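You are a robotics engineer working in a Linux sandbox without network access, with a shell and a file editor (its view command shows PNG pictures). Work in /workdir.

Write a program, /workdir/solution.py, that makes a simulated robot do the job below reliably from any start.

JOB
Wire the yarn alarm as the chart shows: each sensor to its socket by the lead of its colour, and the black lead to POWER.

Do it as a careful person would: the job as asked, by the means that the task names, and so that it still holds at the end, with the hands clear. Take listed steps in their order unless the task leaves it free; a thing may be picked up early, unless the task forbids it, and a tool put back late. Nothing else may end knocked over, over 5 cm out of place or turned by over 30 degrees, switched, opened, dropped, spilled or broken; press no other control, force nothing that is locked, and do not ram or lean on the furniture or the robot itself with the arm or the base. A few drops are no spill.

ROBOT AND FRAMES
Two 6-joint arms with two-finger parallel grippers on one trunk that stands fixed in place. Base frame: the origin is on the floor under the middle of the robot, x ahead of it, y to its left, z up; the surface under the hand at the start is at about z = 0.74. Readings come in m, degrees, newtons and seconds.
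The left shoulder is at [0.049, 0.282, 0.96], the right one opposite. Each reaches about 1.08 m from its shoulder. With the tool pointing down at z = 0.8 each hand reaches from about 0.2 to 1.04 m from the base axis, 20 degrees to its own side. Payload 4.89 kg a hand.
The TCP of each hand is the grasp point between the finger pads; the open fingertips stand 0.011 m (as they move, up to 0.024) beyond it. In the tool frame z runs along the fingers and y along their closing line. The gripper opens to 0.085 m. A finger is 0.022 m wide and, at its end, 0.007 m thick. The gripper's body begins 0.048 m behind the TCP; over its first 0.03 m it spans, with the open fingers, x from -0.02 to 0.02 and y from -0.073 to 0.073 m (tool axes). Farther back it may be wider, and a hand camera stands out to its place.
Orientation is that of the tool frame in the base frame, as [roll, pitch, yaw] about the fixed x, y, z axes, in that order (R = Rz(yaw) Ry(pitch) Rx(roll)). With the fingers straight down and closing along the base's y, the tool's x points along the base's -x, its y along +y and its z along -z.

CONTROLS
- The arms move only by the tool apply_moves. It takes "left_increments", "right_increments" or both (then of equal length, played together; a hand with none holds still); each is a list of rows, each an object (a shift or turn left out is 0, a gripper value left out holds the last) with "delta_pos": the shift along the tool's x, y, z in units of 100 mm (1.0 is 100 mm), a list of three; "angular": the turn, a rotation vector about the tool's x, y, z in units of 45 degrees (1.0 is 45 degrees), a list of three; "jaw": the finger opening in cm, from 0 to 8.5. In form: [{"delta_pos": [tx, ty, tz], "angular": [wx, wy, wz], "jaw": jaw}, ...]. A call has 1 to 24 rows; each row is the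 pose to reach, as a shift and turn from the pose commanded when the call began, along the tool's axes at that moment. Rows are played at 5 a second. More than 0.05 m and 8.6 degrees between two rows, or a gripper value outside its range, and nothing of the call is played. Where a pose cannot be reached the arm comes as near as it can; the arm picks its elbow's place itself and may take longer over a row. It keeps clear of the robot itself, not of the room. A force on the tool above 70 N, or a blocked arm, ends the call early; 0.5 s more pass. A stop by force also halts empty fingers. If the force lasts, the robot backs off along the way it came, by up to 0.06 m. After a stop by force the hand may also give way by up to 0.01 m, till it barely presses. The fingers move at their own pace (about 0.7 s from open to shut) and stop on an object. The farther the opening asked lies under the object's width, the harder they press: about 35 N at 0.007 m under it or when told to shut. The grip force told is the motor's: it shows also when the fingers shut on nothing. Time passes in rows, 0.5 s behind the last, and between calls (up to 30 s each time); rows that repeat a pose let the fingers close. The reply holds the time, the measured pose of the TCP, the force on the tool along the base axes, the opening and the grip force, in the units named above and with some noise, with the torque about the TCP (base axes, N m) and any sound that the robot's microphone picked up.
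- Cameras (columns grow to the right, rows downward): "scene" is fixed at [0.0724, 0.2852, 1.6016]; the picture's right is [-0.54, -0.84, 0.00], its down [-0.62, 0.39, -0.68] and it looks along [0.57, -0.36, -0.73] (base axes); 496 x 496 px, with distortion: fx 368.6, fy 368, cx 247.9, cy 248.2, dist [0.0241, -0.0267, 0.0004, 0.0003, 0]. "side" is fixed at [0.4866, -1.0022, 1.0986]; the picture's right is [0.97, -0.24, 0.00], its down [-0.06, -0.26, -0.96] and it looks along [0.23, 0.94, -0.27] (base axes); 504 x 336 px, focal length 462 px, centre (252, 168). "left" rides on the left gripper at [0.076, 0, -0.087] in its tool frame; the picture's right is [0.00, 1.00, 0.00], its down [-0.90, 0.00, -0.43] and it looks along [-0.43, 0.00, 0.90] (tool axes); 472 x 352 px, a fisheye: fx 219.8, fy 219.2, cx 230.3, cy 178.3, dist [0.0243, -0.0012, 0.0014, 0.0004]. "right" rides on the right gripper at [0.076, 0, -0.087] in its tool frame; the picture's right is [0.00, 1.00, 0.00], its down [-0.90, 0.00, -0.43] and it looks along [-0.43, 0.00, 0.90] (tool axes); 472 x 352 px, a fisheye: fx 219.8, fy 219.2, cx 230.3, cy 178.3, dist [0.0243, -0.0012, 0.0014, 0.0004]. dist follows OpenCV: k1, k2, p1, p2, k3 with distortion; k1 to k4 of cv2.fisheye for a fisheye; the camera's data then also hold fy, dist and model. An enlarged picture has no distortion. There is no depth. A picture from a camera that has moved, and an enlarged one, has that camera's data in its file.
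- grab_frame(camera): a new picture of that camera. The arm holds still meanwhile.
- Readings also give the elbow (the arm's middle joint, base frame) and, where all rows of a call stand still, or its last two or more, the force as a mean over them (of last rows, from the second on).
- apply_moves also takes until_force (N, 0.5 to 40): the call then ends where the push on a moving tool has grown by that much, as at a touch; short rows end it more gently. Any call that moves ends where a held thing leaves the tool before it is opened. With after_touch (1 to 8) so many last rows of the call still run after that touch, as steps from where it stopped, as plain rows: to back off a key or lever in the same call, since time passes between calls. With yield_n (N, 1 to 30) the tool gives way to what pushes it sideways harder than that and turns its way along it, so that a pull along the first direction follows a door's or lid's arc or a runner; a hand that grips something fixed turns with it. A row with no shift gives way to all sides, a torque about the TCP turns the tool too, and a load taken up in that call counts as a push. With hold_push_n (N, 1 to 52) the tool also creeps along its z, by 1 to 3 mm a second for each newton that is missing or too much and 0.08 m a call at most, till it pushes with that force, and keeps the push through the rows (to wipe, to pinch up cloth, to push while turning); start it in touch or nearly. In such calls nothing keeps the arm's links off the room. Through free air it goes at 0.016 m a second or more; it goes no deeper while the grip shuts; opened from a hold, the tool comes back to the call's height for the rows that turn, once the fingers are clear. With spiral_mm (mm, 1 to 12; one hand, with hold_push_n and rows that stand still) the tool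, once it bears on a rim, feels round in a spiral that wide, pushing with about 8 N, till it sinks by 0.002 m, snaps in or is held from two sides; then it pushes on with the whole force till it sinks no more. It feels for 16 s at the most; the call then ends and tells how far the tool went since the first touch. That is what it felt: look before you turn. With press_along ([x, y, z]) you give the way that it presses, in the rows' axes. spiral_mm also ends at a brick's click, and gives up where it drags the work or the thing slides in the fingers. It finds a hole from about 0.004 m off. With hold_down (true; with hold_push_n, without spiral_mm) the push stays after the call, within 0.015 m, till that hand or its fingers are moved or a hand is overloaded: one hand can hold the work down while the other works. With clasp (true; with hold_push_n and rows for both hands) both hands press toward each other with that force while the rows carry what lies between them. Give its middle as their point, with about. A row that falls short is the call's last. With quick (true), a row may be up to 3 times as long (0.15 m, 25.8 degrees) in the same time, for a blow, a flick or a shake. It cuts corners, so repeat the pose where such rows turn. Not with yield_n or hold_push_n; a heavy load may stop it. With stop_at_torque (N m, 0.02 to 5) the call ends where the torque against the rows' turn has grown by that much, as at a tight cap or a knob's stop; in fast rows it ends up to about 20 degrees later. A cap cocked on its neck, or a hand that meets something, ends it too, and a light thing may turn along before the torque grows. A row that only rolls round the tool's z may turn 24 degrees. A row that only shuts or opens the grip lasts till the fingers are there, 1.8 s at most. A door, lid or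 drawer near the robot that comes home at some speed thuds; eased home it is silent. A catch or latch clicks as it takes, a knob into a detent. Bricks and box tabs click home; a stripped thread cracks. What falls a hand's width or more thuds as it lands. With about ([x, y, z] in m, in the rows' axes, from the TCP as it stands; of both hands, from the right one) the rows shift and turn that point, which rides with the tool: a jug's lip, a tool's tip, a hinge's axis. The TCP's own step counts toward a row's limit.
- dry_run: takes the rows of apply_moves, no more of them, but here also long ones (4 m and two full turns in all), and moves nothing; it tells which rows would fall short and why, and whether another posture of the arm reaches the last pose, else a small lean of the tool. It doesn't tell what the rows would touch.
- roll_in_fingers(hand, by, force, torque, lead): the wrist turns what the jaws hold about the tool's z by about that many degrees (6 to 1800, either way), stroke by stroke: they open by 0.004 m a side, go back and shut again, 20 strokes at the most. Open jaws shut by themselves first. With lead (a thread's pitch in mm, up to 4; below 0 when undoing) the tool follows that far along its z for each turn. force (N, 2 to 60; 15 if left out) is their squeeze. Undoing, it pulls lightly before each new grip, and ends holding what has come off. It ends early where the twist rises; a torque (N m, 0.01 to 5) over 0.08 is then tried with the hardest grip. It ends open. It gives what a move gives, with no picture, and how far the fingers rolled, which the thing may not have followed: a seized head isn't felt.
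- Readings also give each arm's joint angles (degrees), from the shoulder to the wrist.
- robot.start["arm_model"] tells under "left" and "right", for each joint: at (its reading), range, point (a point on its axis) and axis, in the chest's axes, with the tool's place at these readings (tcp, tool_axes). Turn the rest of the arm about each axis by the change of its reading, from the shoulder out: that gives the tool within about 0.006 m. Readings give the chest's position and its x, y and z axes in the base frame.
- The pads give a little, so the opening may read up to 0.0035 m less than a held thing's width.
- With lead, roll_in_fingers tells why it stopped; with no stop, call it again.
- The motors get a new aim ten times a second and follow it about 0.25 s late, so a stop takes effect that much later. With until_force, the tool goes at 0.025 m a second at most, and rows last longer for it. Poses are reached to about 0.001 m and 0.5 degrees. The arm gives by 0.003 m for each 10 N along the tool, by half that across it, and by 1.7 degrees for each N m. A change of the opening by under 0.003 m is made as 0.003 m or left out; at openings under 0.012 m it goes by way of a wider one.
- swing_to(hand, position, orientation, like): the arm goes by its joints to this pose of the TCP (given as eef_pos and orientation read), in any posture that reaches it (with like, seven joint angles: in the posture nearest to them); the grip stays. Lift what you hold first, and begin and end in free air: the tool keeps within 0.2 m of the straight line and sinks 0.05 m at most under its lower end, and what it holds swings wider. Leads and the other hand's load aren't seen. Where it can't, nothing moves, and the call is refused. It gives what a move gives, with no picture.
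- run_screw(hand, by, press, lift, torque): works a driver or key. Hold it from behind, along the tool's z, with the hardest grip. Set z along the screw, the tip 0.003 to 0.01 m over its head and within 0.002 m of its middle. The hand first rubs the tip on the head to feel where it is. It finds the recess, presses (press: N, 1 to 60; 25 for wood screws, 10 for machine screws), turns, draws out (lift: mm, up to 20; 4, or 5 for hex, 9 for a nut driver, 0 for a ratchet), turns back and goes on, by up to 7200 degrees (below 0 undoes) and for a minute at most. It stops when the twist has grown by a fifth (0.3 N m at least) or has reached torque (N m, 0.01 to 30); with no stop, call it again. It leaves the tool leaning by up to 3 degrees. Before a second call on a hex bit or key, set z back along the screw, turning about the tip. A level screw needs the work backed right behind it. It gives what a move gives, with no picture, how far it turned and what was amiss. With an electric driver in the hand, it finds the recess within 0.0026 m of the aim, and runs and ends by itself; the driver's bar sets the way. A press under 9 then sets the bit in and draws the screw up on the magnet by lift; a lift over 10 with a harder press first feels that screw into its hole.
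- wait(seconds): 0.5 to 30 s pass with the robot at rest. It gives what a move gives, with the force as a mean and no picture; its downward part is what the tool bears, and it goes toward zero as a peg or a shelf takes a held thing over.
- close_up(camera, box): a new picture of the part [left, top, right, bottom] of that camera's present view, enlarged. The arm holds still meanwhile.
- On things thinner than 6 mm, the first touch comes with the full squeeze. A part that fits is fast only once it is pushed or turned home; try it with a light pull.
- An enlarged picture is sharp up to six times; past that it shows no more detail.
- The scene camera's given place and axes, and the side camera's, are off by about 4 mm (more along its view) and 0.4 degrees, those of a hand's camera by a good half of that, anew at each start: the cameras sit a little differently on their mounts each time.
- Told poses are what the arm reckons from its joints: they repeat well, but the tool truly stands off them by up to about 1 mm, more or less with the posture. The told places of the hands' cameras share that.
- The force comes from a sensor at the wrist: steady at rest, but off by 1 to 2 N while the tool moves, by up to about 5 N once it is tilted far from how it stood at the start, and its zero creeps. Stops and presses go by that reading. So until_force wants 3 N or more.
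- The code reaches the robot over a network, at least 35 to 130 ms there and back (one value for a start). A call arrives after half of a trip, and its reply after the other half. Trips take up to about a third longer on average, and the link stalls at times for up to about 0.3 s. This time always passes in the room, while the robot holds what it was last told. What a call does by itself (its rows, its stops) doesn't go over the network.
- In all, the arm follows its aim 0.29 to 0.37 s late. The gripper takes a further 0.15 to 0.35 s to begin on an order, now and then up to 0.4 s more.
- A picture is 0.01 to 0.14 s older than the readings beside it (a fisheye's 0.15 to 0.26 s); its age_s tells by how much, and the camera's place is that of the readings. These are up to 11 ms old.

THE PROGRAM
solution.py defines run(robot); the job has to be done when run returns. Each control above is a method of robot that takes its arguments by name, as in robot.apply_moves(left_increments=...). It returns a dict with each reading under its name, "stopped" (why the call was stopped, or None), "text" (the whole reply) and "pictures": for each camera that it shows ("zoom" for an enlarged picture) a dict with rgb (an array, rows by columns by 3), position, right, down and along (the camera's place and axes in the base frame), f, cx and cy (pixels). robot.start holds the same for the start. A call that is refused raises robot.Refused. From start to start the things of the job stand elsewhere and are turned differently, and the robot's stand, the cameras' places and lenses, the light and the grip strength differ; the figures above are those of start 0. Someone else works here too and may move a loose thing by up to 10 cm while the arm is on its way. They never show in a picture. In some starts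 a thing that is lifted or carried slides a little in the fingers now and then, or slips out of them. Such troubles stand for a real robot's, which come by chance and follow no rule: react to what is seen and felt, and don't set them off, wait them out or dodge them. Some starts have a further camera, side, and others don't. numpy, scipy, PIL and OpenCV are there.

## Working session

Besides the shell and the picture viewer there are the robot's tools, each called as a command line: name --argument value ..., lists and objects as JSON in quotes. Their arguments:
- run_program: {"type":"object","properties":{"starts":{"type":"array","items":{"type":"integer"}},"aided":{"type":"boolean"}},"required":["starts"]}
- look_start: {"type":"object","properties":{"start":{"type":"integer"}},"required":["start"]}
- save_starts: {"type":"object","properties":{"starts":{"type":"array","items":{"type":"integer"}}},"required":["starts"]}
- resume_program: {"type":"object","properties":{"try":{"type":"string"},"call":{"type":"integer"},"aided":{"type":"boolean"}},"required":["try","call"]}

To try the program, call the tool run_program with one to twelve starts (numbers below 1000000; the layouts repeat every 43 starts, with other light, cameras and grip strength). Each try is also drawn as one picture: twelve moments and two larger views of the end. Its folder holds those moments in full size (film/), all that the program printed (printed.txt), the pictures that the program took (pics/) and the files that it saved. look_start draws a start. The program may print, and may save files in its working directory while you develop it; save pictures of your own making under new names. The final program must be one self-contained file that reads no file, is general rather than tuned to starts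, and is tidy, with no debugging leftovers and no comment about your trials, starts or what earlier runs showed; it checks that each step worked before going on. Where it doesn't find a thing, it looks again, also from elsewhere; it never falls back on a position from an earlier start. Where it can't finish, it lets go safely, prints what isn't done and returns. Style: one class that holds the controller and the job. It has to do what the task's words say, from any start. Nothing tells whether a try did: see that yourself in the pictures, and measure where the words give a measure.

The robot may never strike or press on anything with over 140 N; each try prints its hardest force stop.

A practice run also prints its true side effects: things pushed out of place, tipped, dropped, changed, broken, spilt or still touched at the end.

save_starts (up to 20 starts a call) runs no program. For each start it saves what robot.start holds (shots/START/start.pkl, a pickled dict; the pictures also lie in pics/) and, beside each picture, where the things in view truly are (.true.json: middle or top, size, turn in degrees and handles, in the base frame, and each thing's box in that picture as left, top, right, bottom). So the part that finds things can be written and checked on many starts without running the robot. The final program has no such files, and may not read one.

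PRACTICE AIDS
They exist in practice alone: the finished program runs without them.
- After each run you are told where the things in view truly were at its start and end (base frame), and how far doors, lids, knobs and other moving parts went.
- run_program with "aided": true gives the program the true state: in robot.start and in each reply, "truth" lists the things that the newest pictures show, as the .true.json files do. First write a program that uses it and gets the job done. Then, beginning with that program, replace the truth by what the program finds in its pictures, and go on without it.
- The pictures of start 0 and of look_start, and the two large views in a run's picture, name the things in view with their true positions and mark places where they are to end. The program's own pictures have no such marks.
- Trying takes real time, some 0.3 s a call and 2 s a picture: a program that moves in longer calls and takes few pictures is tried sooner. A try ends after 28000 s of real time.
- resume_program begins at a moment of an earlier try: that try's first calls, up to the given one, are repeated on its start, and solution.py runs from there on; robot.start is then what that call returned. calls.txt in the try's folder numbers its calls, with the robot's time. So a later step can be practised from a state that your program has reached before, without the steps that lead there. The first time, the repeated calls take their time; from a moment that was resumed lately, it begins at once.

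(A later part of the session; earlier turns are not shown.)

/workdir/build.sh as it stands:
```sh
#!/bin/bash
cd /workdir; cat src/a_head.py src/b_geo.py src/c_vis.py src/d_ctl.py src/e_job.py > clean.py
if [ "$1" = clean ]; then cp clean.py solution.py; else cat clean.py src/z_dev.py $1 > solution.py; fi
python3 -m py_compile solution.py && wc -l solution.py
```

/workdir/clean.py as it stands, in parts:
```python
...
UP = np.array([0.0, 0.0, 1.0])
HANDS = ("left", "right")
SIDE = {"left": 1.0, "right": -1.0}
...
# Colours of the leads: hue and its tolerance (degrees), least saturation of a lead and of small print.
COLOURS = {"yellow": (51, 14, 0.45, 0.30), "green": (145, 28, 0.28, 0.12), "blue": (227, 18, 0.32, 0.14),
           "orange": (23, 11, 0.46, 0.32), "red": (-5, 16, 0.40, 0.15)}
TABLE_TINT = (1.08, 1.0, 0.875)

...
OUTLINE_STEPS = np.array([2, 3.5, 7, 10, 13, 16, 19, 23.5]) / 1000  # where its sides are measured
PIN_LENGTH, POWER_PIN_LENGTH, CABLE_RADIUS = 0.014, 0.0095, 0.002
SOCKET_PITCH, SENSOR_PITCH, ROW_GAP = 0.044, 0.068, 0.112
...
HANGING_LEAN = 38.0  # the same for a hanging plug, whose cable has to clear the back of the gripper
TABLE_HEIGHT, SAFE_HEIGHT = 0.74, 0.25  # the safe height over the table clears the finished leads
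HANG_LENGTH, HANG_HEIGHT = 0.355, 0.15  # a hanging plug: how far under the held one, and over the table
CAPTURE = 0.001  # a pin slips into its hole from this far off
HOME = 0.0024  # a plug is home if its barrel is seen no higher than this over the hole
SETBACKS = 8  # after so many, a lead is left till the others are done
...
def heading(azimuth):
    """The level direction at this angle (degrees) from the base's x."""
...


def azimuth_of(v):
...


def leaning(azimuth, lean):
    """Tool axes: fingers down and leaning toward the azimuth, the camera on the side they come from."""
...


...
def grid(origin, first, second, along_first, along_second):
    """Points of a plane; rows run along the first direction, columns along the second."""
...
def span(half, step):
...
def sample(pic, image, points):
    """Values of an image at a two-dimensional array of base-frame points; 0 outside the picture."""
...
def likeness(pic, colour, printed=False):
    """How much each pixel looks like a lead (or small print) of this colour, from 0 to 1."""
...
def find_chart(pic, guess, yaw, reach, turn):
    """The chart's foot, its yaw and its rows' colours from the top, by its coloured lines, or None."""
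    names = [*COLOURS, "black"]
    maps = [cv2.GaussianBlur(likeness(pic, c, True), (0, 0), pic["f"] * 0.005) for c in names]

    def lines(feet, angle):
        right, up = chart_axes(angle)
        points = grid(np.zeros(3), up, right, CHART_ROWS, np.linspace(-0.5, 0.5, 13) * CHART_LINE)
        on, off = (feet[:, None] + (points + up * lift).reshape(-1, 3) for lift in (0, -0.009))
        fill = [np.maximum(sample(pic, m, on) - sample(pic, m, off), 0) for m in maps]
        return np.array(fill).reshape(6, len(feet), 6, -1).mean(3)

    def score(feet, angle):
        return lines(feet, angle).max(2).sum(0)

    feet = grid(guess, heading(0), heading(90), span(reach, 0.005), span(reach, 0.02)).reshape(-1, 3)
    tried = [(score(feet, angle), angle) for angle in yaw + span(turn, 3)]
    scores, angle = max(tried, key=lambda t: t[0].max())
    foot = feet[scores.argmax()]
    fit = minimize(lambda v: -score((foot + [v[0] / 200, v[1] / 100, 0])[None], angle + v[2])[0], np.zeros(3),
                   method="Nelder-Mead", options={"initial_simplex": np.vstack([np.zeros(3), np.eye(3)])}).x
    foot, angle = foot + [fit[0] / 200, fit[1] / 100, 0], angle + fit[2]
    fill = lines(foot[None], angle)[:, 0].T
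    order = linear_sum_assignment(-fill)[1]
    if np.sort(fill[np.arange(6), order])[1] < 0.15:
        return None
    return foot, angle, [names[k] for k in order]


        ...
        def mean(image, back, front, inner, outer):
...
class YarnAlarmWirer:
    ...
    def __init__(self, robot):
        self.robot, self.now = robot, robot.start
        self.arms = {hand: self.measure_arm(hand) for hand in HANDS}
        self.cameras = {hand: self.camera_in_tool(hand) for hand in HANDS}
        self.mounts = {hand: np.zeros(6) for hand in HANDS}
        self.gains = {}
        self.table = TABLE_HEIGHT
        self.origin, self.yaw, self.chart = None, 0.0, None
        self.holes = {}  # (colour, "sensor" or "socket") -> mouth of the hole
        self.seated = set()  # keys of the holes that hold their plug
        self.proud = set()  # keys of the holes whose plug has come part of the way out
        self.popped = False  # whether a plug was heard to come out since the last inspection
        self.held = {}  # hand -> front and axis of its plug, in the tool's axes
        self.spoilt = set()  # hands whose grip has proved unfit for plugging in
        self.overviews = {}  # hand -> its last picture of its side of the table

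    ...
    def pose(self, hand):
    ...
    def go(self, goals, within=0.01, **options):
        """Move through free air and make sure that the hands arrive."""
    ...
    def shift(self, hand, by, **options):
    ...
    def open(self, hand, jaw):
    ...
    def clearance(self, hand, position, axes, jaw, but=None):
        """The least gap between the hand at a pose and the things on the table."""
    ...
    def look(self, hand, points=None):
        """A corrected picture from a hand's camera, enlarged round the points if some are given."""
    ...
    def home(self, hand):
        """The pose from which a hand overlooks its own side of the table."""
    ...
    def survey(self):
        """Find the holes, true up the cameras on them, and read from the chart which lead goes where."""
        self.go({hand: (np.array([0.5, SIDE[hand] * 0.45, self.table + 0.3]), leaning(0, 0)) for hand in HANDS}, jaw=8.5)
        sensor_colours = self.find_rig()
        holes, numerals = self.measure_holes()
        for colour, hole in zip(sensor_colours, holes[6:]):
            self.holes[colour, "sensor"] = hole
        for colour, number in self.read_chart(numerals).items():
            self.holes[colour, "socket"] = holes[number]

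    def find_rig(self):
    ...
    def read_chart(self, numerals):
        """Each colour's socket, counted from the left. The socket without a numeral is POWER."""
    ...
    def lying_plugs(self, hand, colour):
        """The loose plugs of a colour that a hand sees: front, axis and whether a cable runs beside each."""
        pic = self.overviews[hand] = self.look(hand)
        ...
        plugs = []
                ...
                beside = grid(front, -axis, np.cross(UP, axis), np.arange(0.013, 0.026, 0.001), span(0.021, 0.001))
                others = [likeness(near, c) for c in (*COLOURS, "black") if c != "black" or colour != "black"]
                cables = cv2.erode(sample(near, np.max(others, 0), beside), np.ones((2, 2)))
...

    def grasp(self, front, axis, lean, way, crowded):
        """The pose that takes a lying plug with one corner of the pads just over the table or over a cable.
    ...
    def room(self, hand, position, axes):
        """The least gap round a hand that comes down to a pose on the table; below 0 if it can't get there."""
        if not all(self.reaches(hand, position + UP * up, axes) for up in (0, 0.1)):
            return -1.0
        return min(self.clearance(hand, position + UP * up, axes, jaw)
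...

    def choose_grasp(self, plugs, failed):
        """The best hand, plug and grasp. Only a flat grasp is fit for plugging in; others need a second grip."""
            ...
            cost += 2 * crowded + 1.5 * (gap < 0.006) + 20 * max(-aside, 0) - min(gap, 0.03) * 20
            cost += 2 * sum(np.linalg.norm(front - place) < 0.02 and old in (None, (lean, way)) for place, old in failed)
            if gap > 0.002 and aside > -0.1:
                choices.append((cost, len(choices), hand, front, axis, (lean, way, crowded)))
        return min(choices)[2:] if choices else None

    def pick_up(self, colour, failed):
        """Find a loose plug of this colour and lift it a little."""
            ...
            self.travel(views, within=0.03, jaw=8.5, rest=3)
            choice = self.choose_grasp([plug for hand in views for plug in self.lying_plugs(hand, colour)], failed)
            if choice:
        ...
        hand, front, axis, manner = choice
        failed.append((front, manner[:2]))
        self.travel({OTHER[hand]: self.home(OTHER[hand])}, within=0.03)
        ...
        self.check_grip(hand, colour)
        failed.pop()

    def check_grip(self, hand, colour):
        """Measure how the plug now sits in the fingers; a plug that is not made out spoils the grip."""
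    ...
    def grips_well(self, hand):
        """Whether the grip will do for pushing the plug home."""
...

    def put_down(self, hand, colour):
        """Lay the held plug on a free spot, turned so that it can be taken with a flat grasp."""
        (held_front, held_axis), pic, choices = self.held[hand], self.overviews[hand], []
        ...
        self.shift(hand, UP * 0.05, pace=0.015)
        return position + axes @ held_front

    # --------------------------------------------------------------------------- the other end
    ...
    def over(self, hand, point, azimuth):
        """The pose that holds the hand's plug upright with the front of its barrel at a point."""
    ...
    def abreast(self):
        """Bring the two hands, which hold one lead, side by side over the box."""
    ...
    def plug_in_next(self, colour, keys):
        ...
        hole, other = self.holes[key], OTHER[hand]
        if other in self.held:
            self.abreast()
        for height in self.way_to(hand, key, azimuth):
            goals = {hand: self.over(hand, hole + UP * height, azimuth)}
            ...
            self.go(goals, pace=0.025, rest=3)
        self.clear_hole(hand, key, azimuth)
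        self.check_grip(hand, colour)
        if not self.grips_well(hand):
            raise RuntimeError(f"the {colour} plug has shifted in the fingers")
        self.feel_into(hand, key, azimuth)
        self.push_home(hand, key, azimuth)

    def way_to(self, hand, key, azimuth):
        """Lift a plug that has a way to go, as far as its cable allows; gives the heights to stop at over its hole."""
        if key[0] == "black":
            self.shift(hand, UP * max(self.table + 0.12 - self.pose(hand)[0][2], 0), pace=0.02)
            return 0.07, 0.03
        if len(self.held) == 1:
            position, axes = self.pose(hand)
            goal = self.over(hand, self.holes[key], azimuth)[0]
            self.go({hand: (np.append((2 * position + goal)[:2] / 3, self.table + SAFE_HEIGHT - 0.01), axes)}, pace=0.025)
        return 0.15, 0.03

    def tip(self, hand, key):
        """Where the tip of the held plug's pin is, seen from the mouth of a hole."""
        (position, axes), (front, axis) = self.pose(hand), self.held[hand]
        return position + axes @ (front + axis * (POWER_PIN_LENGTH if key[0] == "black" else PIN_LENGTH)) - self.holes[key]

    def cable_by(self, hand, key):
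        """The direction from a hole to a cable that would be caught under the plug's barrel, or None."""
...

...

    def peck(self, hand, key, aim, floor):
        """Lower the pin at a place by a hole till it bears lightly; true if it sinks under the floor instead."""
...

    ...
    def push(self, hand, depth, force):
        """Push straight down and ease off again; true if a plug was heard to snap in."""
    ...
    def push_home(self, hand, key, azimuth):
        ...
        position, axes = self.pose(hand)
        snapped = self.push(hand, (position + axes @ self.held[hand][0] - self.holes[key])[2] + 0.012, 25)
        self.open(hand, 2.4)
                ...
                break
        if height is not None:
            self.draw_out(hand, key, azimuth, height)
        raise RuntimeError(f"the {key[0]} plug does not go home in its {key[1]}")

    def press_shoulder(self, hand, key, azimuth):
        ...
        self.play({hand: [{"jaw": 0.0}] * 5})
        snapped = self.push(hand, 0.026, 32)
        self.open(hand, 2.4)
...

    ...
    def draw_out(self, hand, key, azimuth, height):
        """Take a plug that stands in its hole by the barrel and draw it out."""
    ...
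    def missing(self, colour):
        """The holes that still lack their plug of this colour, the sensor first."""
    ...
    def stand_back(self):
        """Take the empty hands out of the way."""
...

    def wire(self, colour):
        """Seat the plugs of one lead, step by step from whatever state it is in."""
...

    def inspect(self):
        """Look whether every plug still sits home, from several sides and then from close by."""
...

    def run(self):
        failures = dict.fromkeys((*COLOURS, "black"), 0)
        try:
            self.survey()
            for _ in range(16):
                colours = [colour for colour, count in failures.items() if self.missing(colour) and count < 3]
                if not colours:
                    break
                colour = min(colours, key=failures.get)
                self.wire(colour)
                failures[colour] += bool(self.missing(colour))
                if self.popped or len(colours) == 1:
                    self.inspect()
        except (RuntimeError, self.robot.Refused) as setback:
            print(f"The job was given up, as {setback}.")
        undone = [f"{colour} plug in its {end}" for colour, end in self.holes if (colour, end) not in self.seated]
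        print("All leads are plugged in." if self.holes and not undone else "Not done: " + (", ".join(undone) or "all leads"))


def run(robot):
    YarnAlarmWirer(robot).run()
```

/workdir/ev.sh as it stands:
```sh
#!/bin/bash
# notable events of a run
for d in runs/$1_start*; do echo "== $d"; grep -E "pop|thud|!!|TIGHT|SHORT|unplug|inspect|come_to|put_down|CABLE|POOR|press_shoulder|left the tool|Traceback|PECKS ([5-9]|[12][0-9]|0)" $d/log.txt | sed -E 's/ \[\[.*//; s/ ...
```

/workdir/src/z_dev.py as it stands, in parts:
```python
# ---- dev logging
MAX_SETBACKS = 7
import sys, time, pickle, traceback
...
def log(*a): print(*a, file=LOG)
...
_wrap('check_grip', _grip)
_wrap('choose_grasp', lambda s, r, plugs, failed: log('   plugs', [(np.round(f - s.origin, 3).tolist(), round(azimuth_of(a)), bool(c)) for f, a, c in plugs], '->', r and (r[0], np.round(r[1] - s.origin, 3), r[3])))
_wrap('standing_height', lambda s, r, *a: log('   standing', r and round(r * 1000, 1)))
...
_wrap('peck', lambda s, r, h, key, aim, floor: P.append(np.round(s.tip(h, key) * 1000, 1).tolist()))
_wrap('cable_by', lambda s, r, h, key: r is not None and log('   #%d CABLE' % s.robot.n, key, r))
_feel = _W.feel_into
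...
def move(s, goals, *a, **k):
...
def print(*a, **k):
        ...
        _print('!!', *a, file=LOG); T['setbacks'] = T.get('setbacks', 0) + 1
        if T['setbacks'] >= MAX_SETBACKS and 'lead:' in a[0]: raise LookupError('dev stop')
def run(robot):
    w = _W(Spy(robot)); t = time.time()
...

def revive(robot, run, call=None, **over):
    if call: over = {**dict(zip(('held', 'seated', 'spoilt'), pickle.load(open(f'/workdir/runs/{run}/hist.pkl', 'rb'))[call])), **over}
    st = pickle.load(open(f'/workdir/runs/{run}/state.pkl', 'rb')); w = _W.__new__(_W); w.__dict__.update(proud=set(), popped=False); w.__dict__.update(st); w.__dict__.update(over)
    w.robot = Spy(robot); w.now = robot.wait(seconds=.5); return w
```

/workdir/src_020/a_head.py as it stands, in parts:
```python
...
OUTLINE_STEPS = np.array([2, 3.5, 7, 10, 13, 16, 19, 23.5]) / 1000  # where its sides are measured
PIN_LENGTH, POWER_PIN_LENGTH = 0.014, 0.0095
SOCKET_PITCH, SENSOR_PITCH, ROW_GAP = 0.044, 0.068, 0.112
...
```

```bash
cd /workdir && cp -r src src_022 && python3 - <<'EOF'
import re
def sub(path, old, new):
    s = open(path).read(); assert s.count(old) == 1, (path, old, s.count(old)); open(path, 'w').write(s.replace(old, new))
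A, D, E = 'src/a_head.py', 'src/d_ctl.py', 'src/e_job.py'
sub(A, '''COLOURS = {"yellow": (51, 14, 0.45, 0.30), "green": (145, 28, 0.28, 0.12), "blue": (227, 18, 0.32, 0.14),
           "orange": (23, 11, 0.46, 0.32), "red": (-5, 16, 0.40, 0.15)}
''', '''COLOURS = {"red": (-5, 16, 0.40, 0.15), "yellow": (51, 14, 0.45, 0.30), "green": (145, 28, 0.28, 0.12),
           "blue": (227, 18, 0.32, 0.14), "orange": (23, 11, 0.46, 0.32)}
LEADS = (*COLOURS, "black")  # in the order in which they are wired: power comes last
''')
sub(A, 'PIN_LENGTH, POWER_PIN_LENGTH, CABLE_RADIUS = 0.014, 0.0095, 0.002', 'PIN_LENGTH, POWER_PIN_LENGTH = 0.014, 0.0095')
sub(A, 'SAFE_HEIGHT = 0.74, 0.25 ', 'SAFE_HEIGHT = 0.74, 0.28 ')
sub(A, 'CAPTURE = 0.001', 'TETHERED_HEIGHT = 0.24  # so high a plug may be carried while the other one is in its hole\nCAPTURE = 0.001')
sub('src/c_vis.py', '''    names = [*COLOURS, "black"]
    maps = [cv2.GaussianBlur(likeness(pic, c, True), (0, 0), pic["f"] * 0.005) for c in names]''', '''    maps = [cv2.GaussianBlur(likeness(pic, c, True), (0, 0), pic["f"] * 0.005) for c in LEADS]''')
sub('src/c_vis.py', '[names[k] for k in order]', '[LEADS[k] for k in order]')
sub(D, '''        self.popped = False  #''', '''        self.blocked = set()  # keys of the holes into which the last push did not go home
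        self.sweeps = {}  # key -> the directions in which cables have been swept off that hole
        self.popped = False  #''')
sub(D, '''        self.go({hand: (np.array([0.5, SIDE[hand] * 0.45, self.table + 0.3]), leaning(0, 0)) for hand in HANDS}, jaw=8.5)
''', '''        self.mounts = {hand: np.zeros(6) for hand in HANDS}
        self.go({hand: (np.array([0.5, SIDE[hand] * 0.45, self.table + 0.3]), leaning(0, 0)) for hand in HANDS}, jaw=8.5)
''')
sub(D, '''        for colour, hole in zip(sensor_colours, holes[6:]):
            self.holes[colour, "sensor"] = hole
        for colour, number in self.read_chart(numerals).items():
            self.holes[colour, "socket"] = holes[number]
''', '''        sockets = self.read_chart(numerals)
        self.holes = {(colour, "sensor"): hole for colour, hole in zip(sensor_colours, holes[6:])}
        self.holes.update({(colour, "socket"): holes[number] for colour, number in sockets.items()})
''')
sub(D, '''        self.mounts = {hand: np.zeros(6) for hand in HANDS}
        self.gains = {}
''', '''        self.mounts, self.gains = {}, {}  # hand -> the error of its camera's mount, and its white balance
''')
s = open(E).read()
s = s.replace('(*COLOURS, "black")', 'LEADS')
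a, b = s.index('    def way_to('), s.index('    def tip(')
s = s[:a] + '''    def way_to(self, hand, key, azimuth):
        """Lift a plug that has a way to go, as far as its cable allows; gives the heights to stop at over its hole."""
        if key[0] == "black":
            self.shift(hand, UP * max(self.table + 0.12 - self.pose(hand)[0][2], 0), pace=0.02)
            return 0.07, 0.03
        if len(self.held) == 2:
            self.abreast()
            return 0.2, 0.03
        position, axes = self.pose(hand)
        goal = self.over(hand, self.holes[key], azimuth)[0]
        self.go({hand: (np.append((2 * position + goal)[:2] / 3, self.table + TETHERED_HEIGHT), axes)}, pace=0.025)
        return 0.15, 0.03

''' + s[b:]
a, b = s.index('    def cable_by('), s.index('    def peck(')
s = s[:a] + '''    def cable_by(self, hand, key, azimuth):
        """The azimuth from a hole to a cable that would be caught under the plug's barrel, or None.

        A cable may hover, so all the space over the hole is searched, and two views have to agree.
        """
        hover, level = self.pose(hand), span(0.01, 0.001)
        offsets = grid(0, heading(0), heading(90), level, level).reshape(-1, 3) + UP * np.linspace(0.002, 0.024, 12)[:, None, None]
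        points, radii = self.holes[key] + offsets, np.linalg.norm(offsets[..., :2], axis=-1)
        seen = np.array([(radii < 0.01) & ((colour != key[0]) | (offsets[..., 2] < 0.013)) for colour in COLOURS])
        for second in (False, True):
            if second:
                view = hover[0] + UP * 0.06 + heading(azimuth + SIDE[hand] * 45) * 0.028
                self.go({hand: (view, hover[1])}, pace=0.015, rest=4)
            pic = self.look(hand, points.reshape(-1, 3))
            if second:
                self.go({hand: hover}, pace=0.015, rest=4)
            seen &= [sample(pic, likeness(pic, colour), points) > 0.5 for colour in COLOURS]
            counts = (seen & (radii < 0.007)).sum((1, 2))
            if counts.max() < 8:
                return None
        cable = offsets[seen[counts.argmax()], :2]
        across = np.linalg.svd(cable - cable.mean(0), full_matrices=False)[2][1]
        return azimuth_of(across if across @ cable.mean(0) > 0 else -across)

    def clear_hole(self, hand, key, azimuth):
        """Sweep cables off a hole with the pin of the held plug, each time in a fresh direction."""
        hover, tried = self.pose(hand), self.sweeps.setdefault(key, [])
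        for _ in range(4):
            toward = self.cable_by(hand, key, azimuth)
            if toward is None and key not in self.blocked:
                return
            self.blocked.discard(key)
            ways = heading((azimuth + 180 if toward is None else toward) + np.array([0, 180, 45, -45, 135, -135]))
            way = ways[np.argmin([k / 10 + sum(max(way @ old, 0) ** 2 for old in tried) for k, way in enumerate(ways)])]
            tried.append(way)
            low, length = hover[0] - self.tip(hand, key) + UP * 0.0016, 0.045
            while length > 0.012 and self.clearance(hand, low + way * length, hover[1], 1.3) < 0.001:
                length -= 0.002
            for position in (hover[0] - way * 0.013, low - way * 0.013, low + way * length):
                if not self.move({hand: (position, hover[1])}, pace=0.005, until_force=4):
                    break
            self.shift(hand, UP * 0.025, pace=0.008)
            self.go({hand: hover}, pace=0.01, rest=4)
            self.confirm_grip(hand, key[0])

''' + s[b:]
open(E, 'w').write(s)
sub(E, '''        if other in self.held:
            self.abreast()
        for height''', '''        for height''')
sub(E, '''        self.clear_hole(hand, key, azimuth)
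        self.check_grip(hand, colour)
        if not self.grips_well(hand):
            raise RuntimeError(f"the {colour} plug has shifted in the fingers")
        self.feel_into''', '''        self.confirm_grip(hand, colour)
        self.clear_hole(hand, key, azimuth)
        self.feel_into''')
sub(E, '''    def put_down(self''', '''    def confirm_grip(self, hand, colour):
        """Make sure that a plug is still held fit for pushing it home."""
        self.check_grip(hand, colour)
        if not self.grips_well(hand):
            raise RuntimeError(f"the {colour} plug has shifted in the fingers")

    def put_down(self''')
sub(E, 'for up in (0, 0.1)):\n                gap', 'for up in (0, 0.1, 0.2)):\n                gap')
sub(E, '[2] + 0.012, 25)', '[2] + 0.014, 28)')
sub(E, 'self.push(hand, 0.026, 32)', 'self.push(hand, 0.032, 40)')
sub(E, '''        if height is not None:
            self.draw_out(hand, key, azimuth, height)
        raise''', '''        if height is not None:
            self.blocked.add(key)
            self.draw_out(hand, key, azimuth, height)
        raise''')
s = open(E).read()
a, b = s.index('    def wire('), s.index('    def inspect(')
s = s[:a] + '''    def attempt(self, step, *arguments):
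        """Do a step; if it fails, say why and give false."""
        try:
            step(*arguments)
        except (RuntimeError, self.robot.Refused) as setback:
            print(f"Setback: {setback}.")
            return False
        return True

    def let_go(self, hand):
        """Release a plug whose lead hangs on the other hand or in a hole."""
        self.open(hand, 4.0)
        self.stand_back()

    def wire(self, colour):
        """Seat the plugs of one lead, step by step from whatever state it is in; ends with empty hands."""
        self.failed_grasps, setbacks, misses = [], 0, 0
        for _ in range(50):
            keys, hands = self.missing(colour), sorted(self.held, key=self.grips_well)
            anchored = len(keys) == 1 and colour != "black"
            if not hands and (not keys or setbacks >= SETBACKS):
                return
            if not hands and (anchored or self.proud.intersection(keys)):
                step = self.unplug, next(key for key in (*self.proud, *self.seated) if key[0] == colour)
            elif not hands:
                step = self.pick_up, colour
            elif self.grips_well(hands[0]) and setbacks < SETBACKS and (misses < 3 or len(hands) == 2):
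                if len(hands) < len(keys):
                    step, misses = (self.take_other_end, hands[0], colour, misses + setbacks > 0), misses + 1
                else:
                    step, misses = (self.plug_in_next, colour, keys), 0
            elif len(hands) == 2 or anchored:
                step = self.let_go, hands[0]
            else:
                step, misses = (self.put_down, hands[0], colour, misses >= 3), 0
            if not self.attempt(*step):
                setbacks += 1
                self.attempt(self.stand_back)
        for hand in list(self.held):
            self.attempt(self.let_go, hand)

''' + s[b:]
a, b = s.index('    def run(self)'), s.index('def run(robot)')
s = s[:a] + '''    def run(self):
        if not any(self.attempt(self.survey) for _ in range(3)):
            print("Not done: no lead is plugged in.")
            return
        failures, checked = dict.fromkeys(LEADS, 0), True
        for _ in range(18):
            colours = [colour for colour, count in failures.items() if self.missing(colour) and count < 3]
            if not colours:
                break
            colour = min(colours, key=failures.get)
            self.wire(colour)
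            failures[colour] += bool(self.missing(colour))
            if self.popped or len(colours) == 1:
                checked = any(self.attempt(self.inspect) for _ in range(3))
        self.attempt(self.stand_back)
        undone = [f"{colour} plug in its {end}" for colour in LEADS for _, end in self.missing(colour)]
        undone += [] if checked else ["a last look at the plugs"]
        print(f"Not done: {', '.join(undone)}." if undone else "All leads are plugged in.")


''' + s[b:]
s = s.replace('def choose_grasp(self, plugs, failed):', 'def choose_grasp(self, plugs):')
s = s.replace('''            cost += 2 * sum(np.linalg.norm(front - place) < 0.02 and old in (None, (lean, way)) for place, old in failed)
''', '''            cost += 2 * sum(np.linalg.norm(front - place) < 0.02 and old in (None, (lean, way))
                            for place, old in self.failed_grasps)
''')
s = s.replace('def pick_up(self, colour, failed):', 'def pick_up(self, colour):').replace('self.lying_plugs(hand, colour)], failed)', 'self.lying_plugs(hand, colour)])')
s = s.replace('        failed.append((front, manner[:2]))', '        self.failed_grasps.append((front, manner[:2]))').replace('        failed.pop()', '        self.failed_grasps.pop()')
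s = s.replace('''    def put_down(self, hand, colour):
        """Lay the held plug on a free spot, turned so that it can be taken with a flat grasp."""''', '''    def put_down(self, hand, colour, shun):
        """Lay the held plug on a free spot, fit for a flat grasp; a shunned plug gives way to its lead's other one."""''')
s = s.replace('''        return position + axes @ held_front
''', '''        self.failed_grasps += [(position + axes @ held_front, None)] * (3 if shun else 0)
''')
open(E, 'w').write(s)
sub(D, '''        self.overviews = {}''', '''        self.failed_grasps = []  # place and manner of the grasps that have failed on the present lead
        self.overviews = {}''')
Z = 'src/z_dev.py'
sub(Z, "lambda s, r, plugs, failed:", "lambda s, r, plugs:")
sub(Z, "lambda s, r, h, key: r is not None and log('   #%d CABLE' % s.robot.n, key, r))", "lambda s, r, h, key, az: r is not None and log('   #%d CABLE' % s.robot.n, key, round(r)))\n_wrap('clear_hole', lambda s, r, h, key, az: s.sweeps[key] and log('   SWEPT', key, [round(azimuth_of(w)) for w in s.sweeps[key]]))")
sub(Z, "and 'lead:' in a[0]", "and 'Setback' in a[0]")
sub(Z, "proud=set(), popped=False", "proud=set(), popped=False, blocked=set(), sweeps={}, failed_grasps=[]")
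sub(Z, "MAX_SETBACKS = 7", "MAX_SETBACKS = 10")
EOF
sed -i 's/CABLE|POOR/CABLE|SWEPT|POOR/' ev.sh; ./build.sh && python3 -m pyflakes clean.py; grep -n "CABLE_RADIUS\|failed" clean.py; awk 'length>125' clean.py
```

```text
1328 solution.py
409:        self.failed_grasps = []  # place and manner of the grasps that have failed on the present lead
753:                            for place, old in self.failed_grasps)
768:        self.failed_grasps.append((front, manner[:2]))
787:        self.failed_grasps.pop()
840:        self.failed_grasps += [(position + axes @ held_front, None)] * (3 if shun else 0)
1177:        self.failed_grasps, setbacks, misses = [], 0, 0
        offsets = grid(0, heading(0), heading(90), level, level).reshape(-1, 3) + UP * np.linspace(0.002, 0.024, 12)[:, None, None]
python3.13: No module named pyflakes
```

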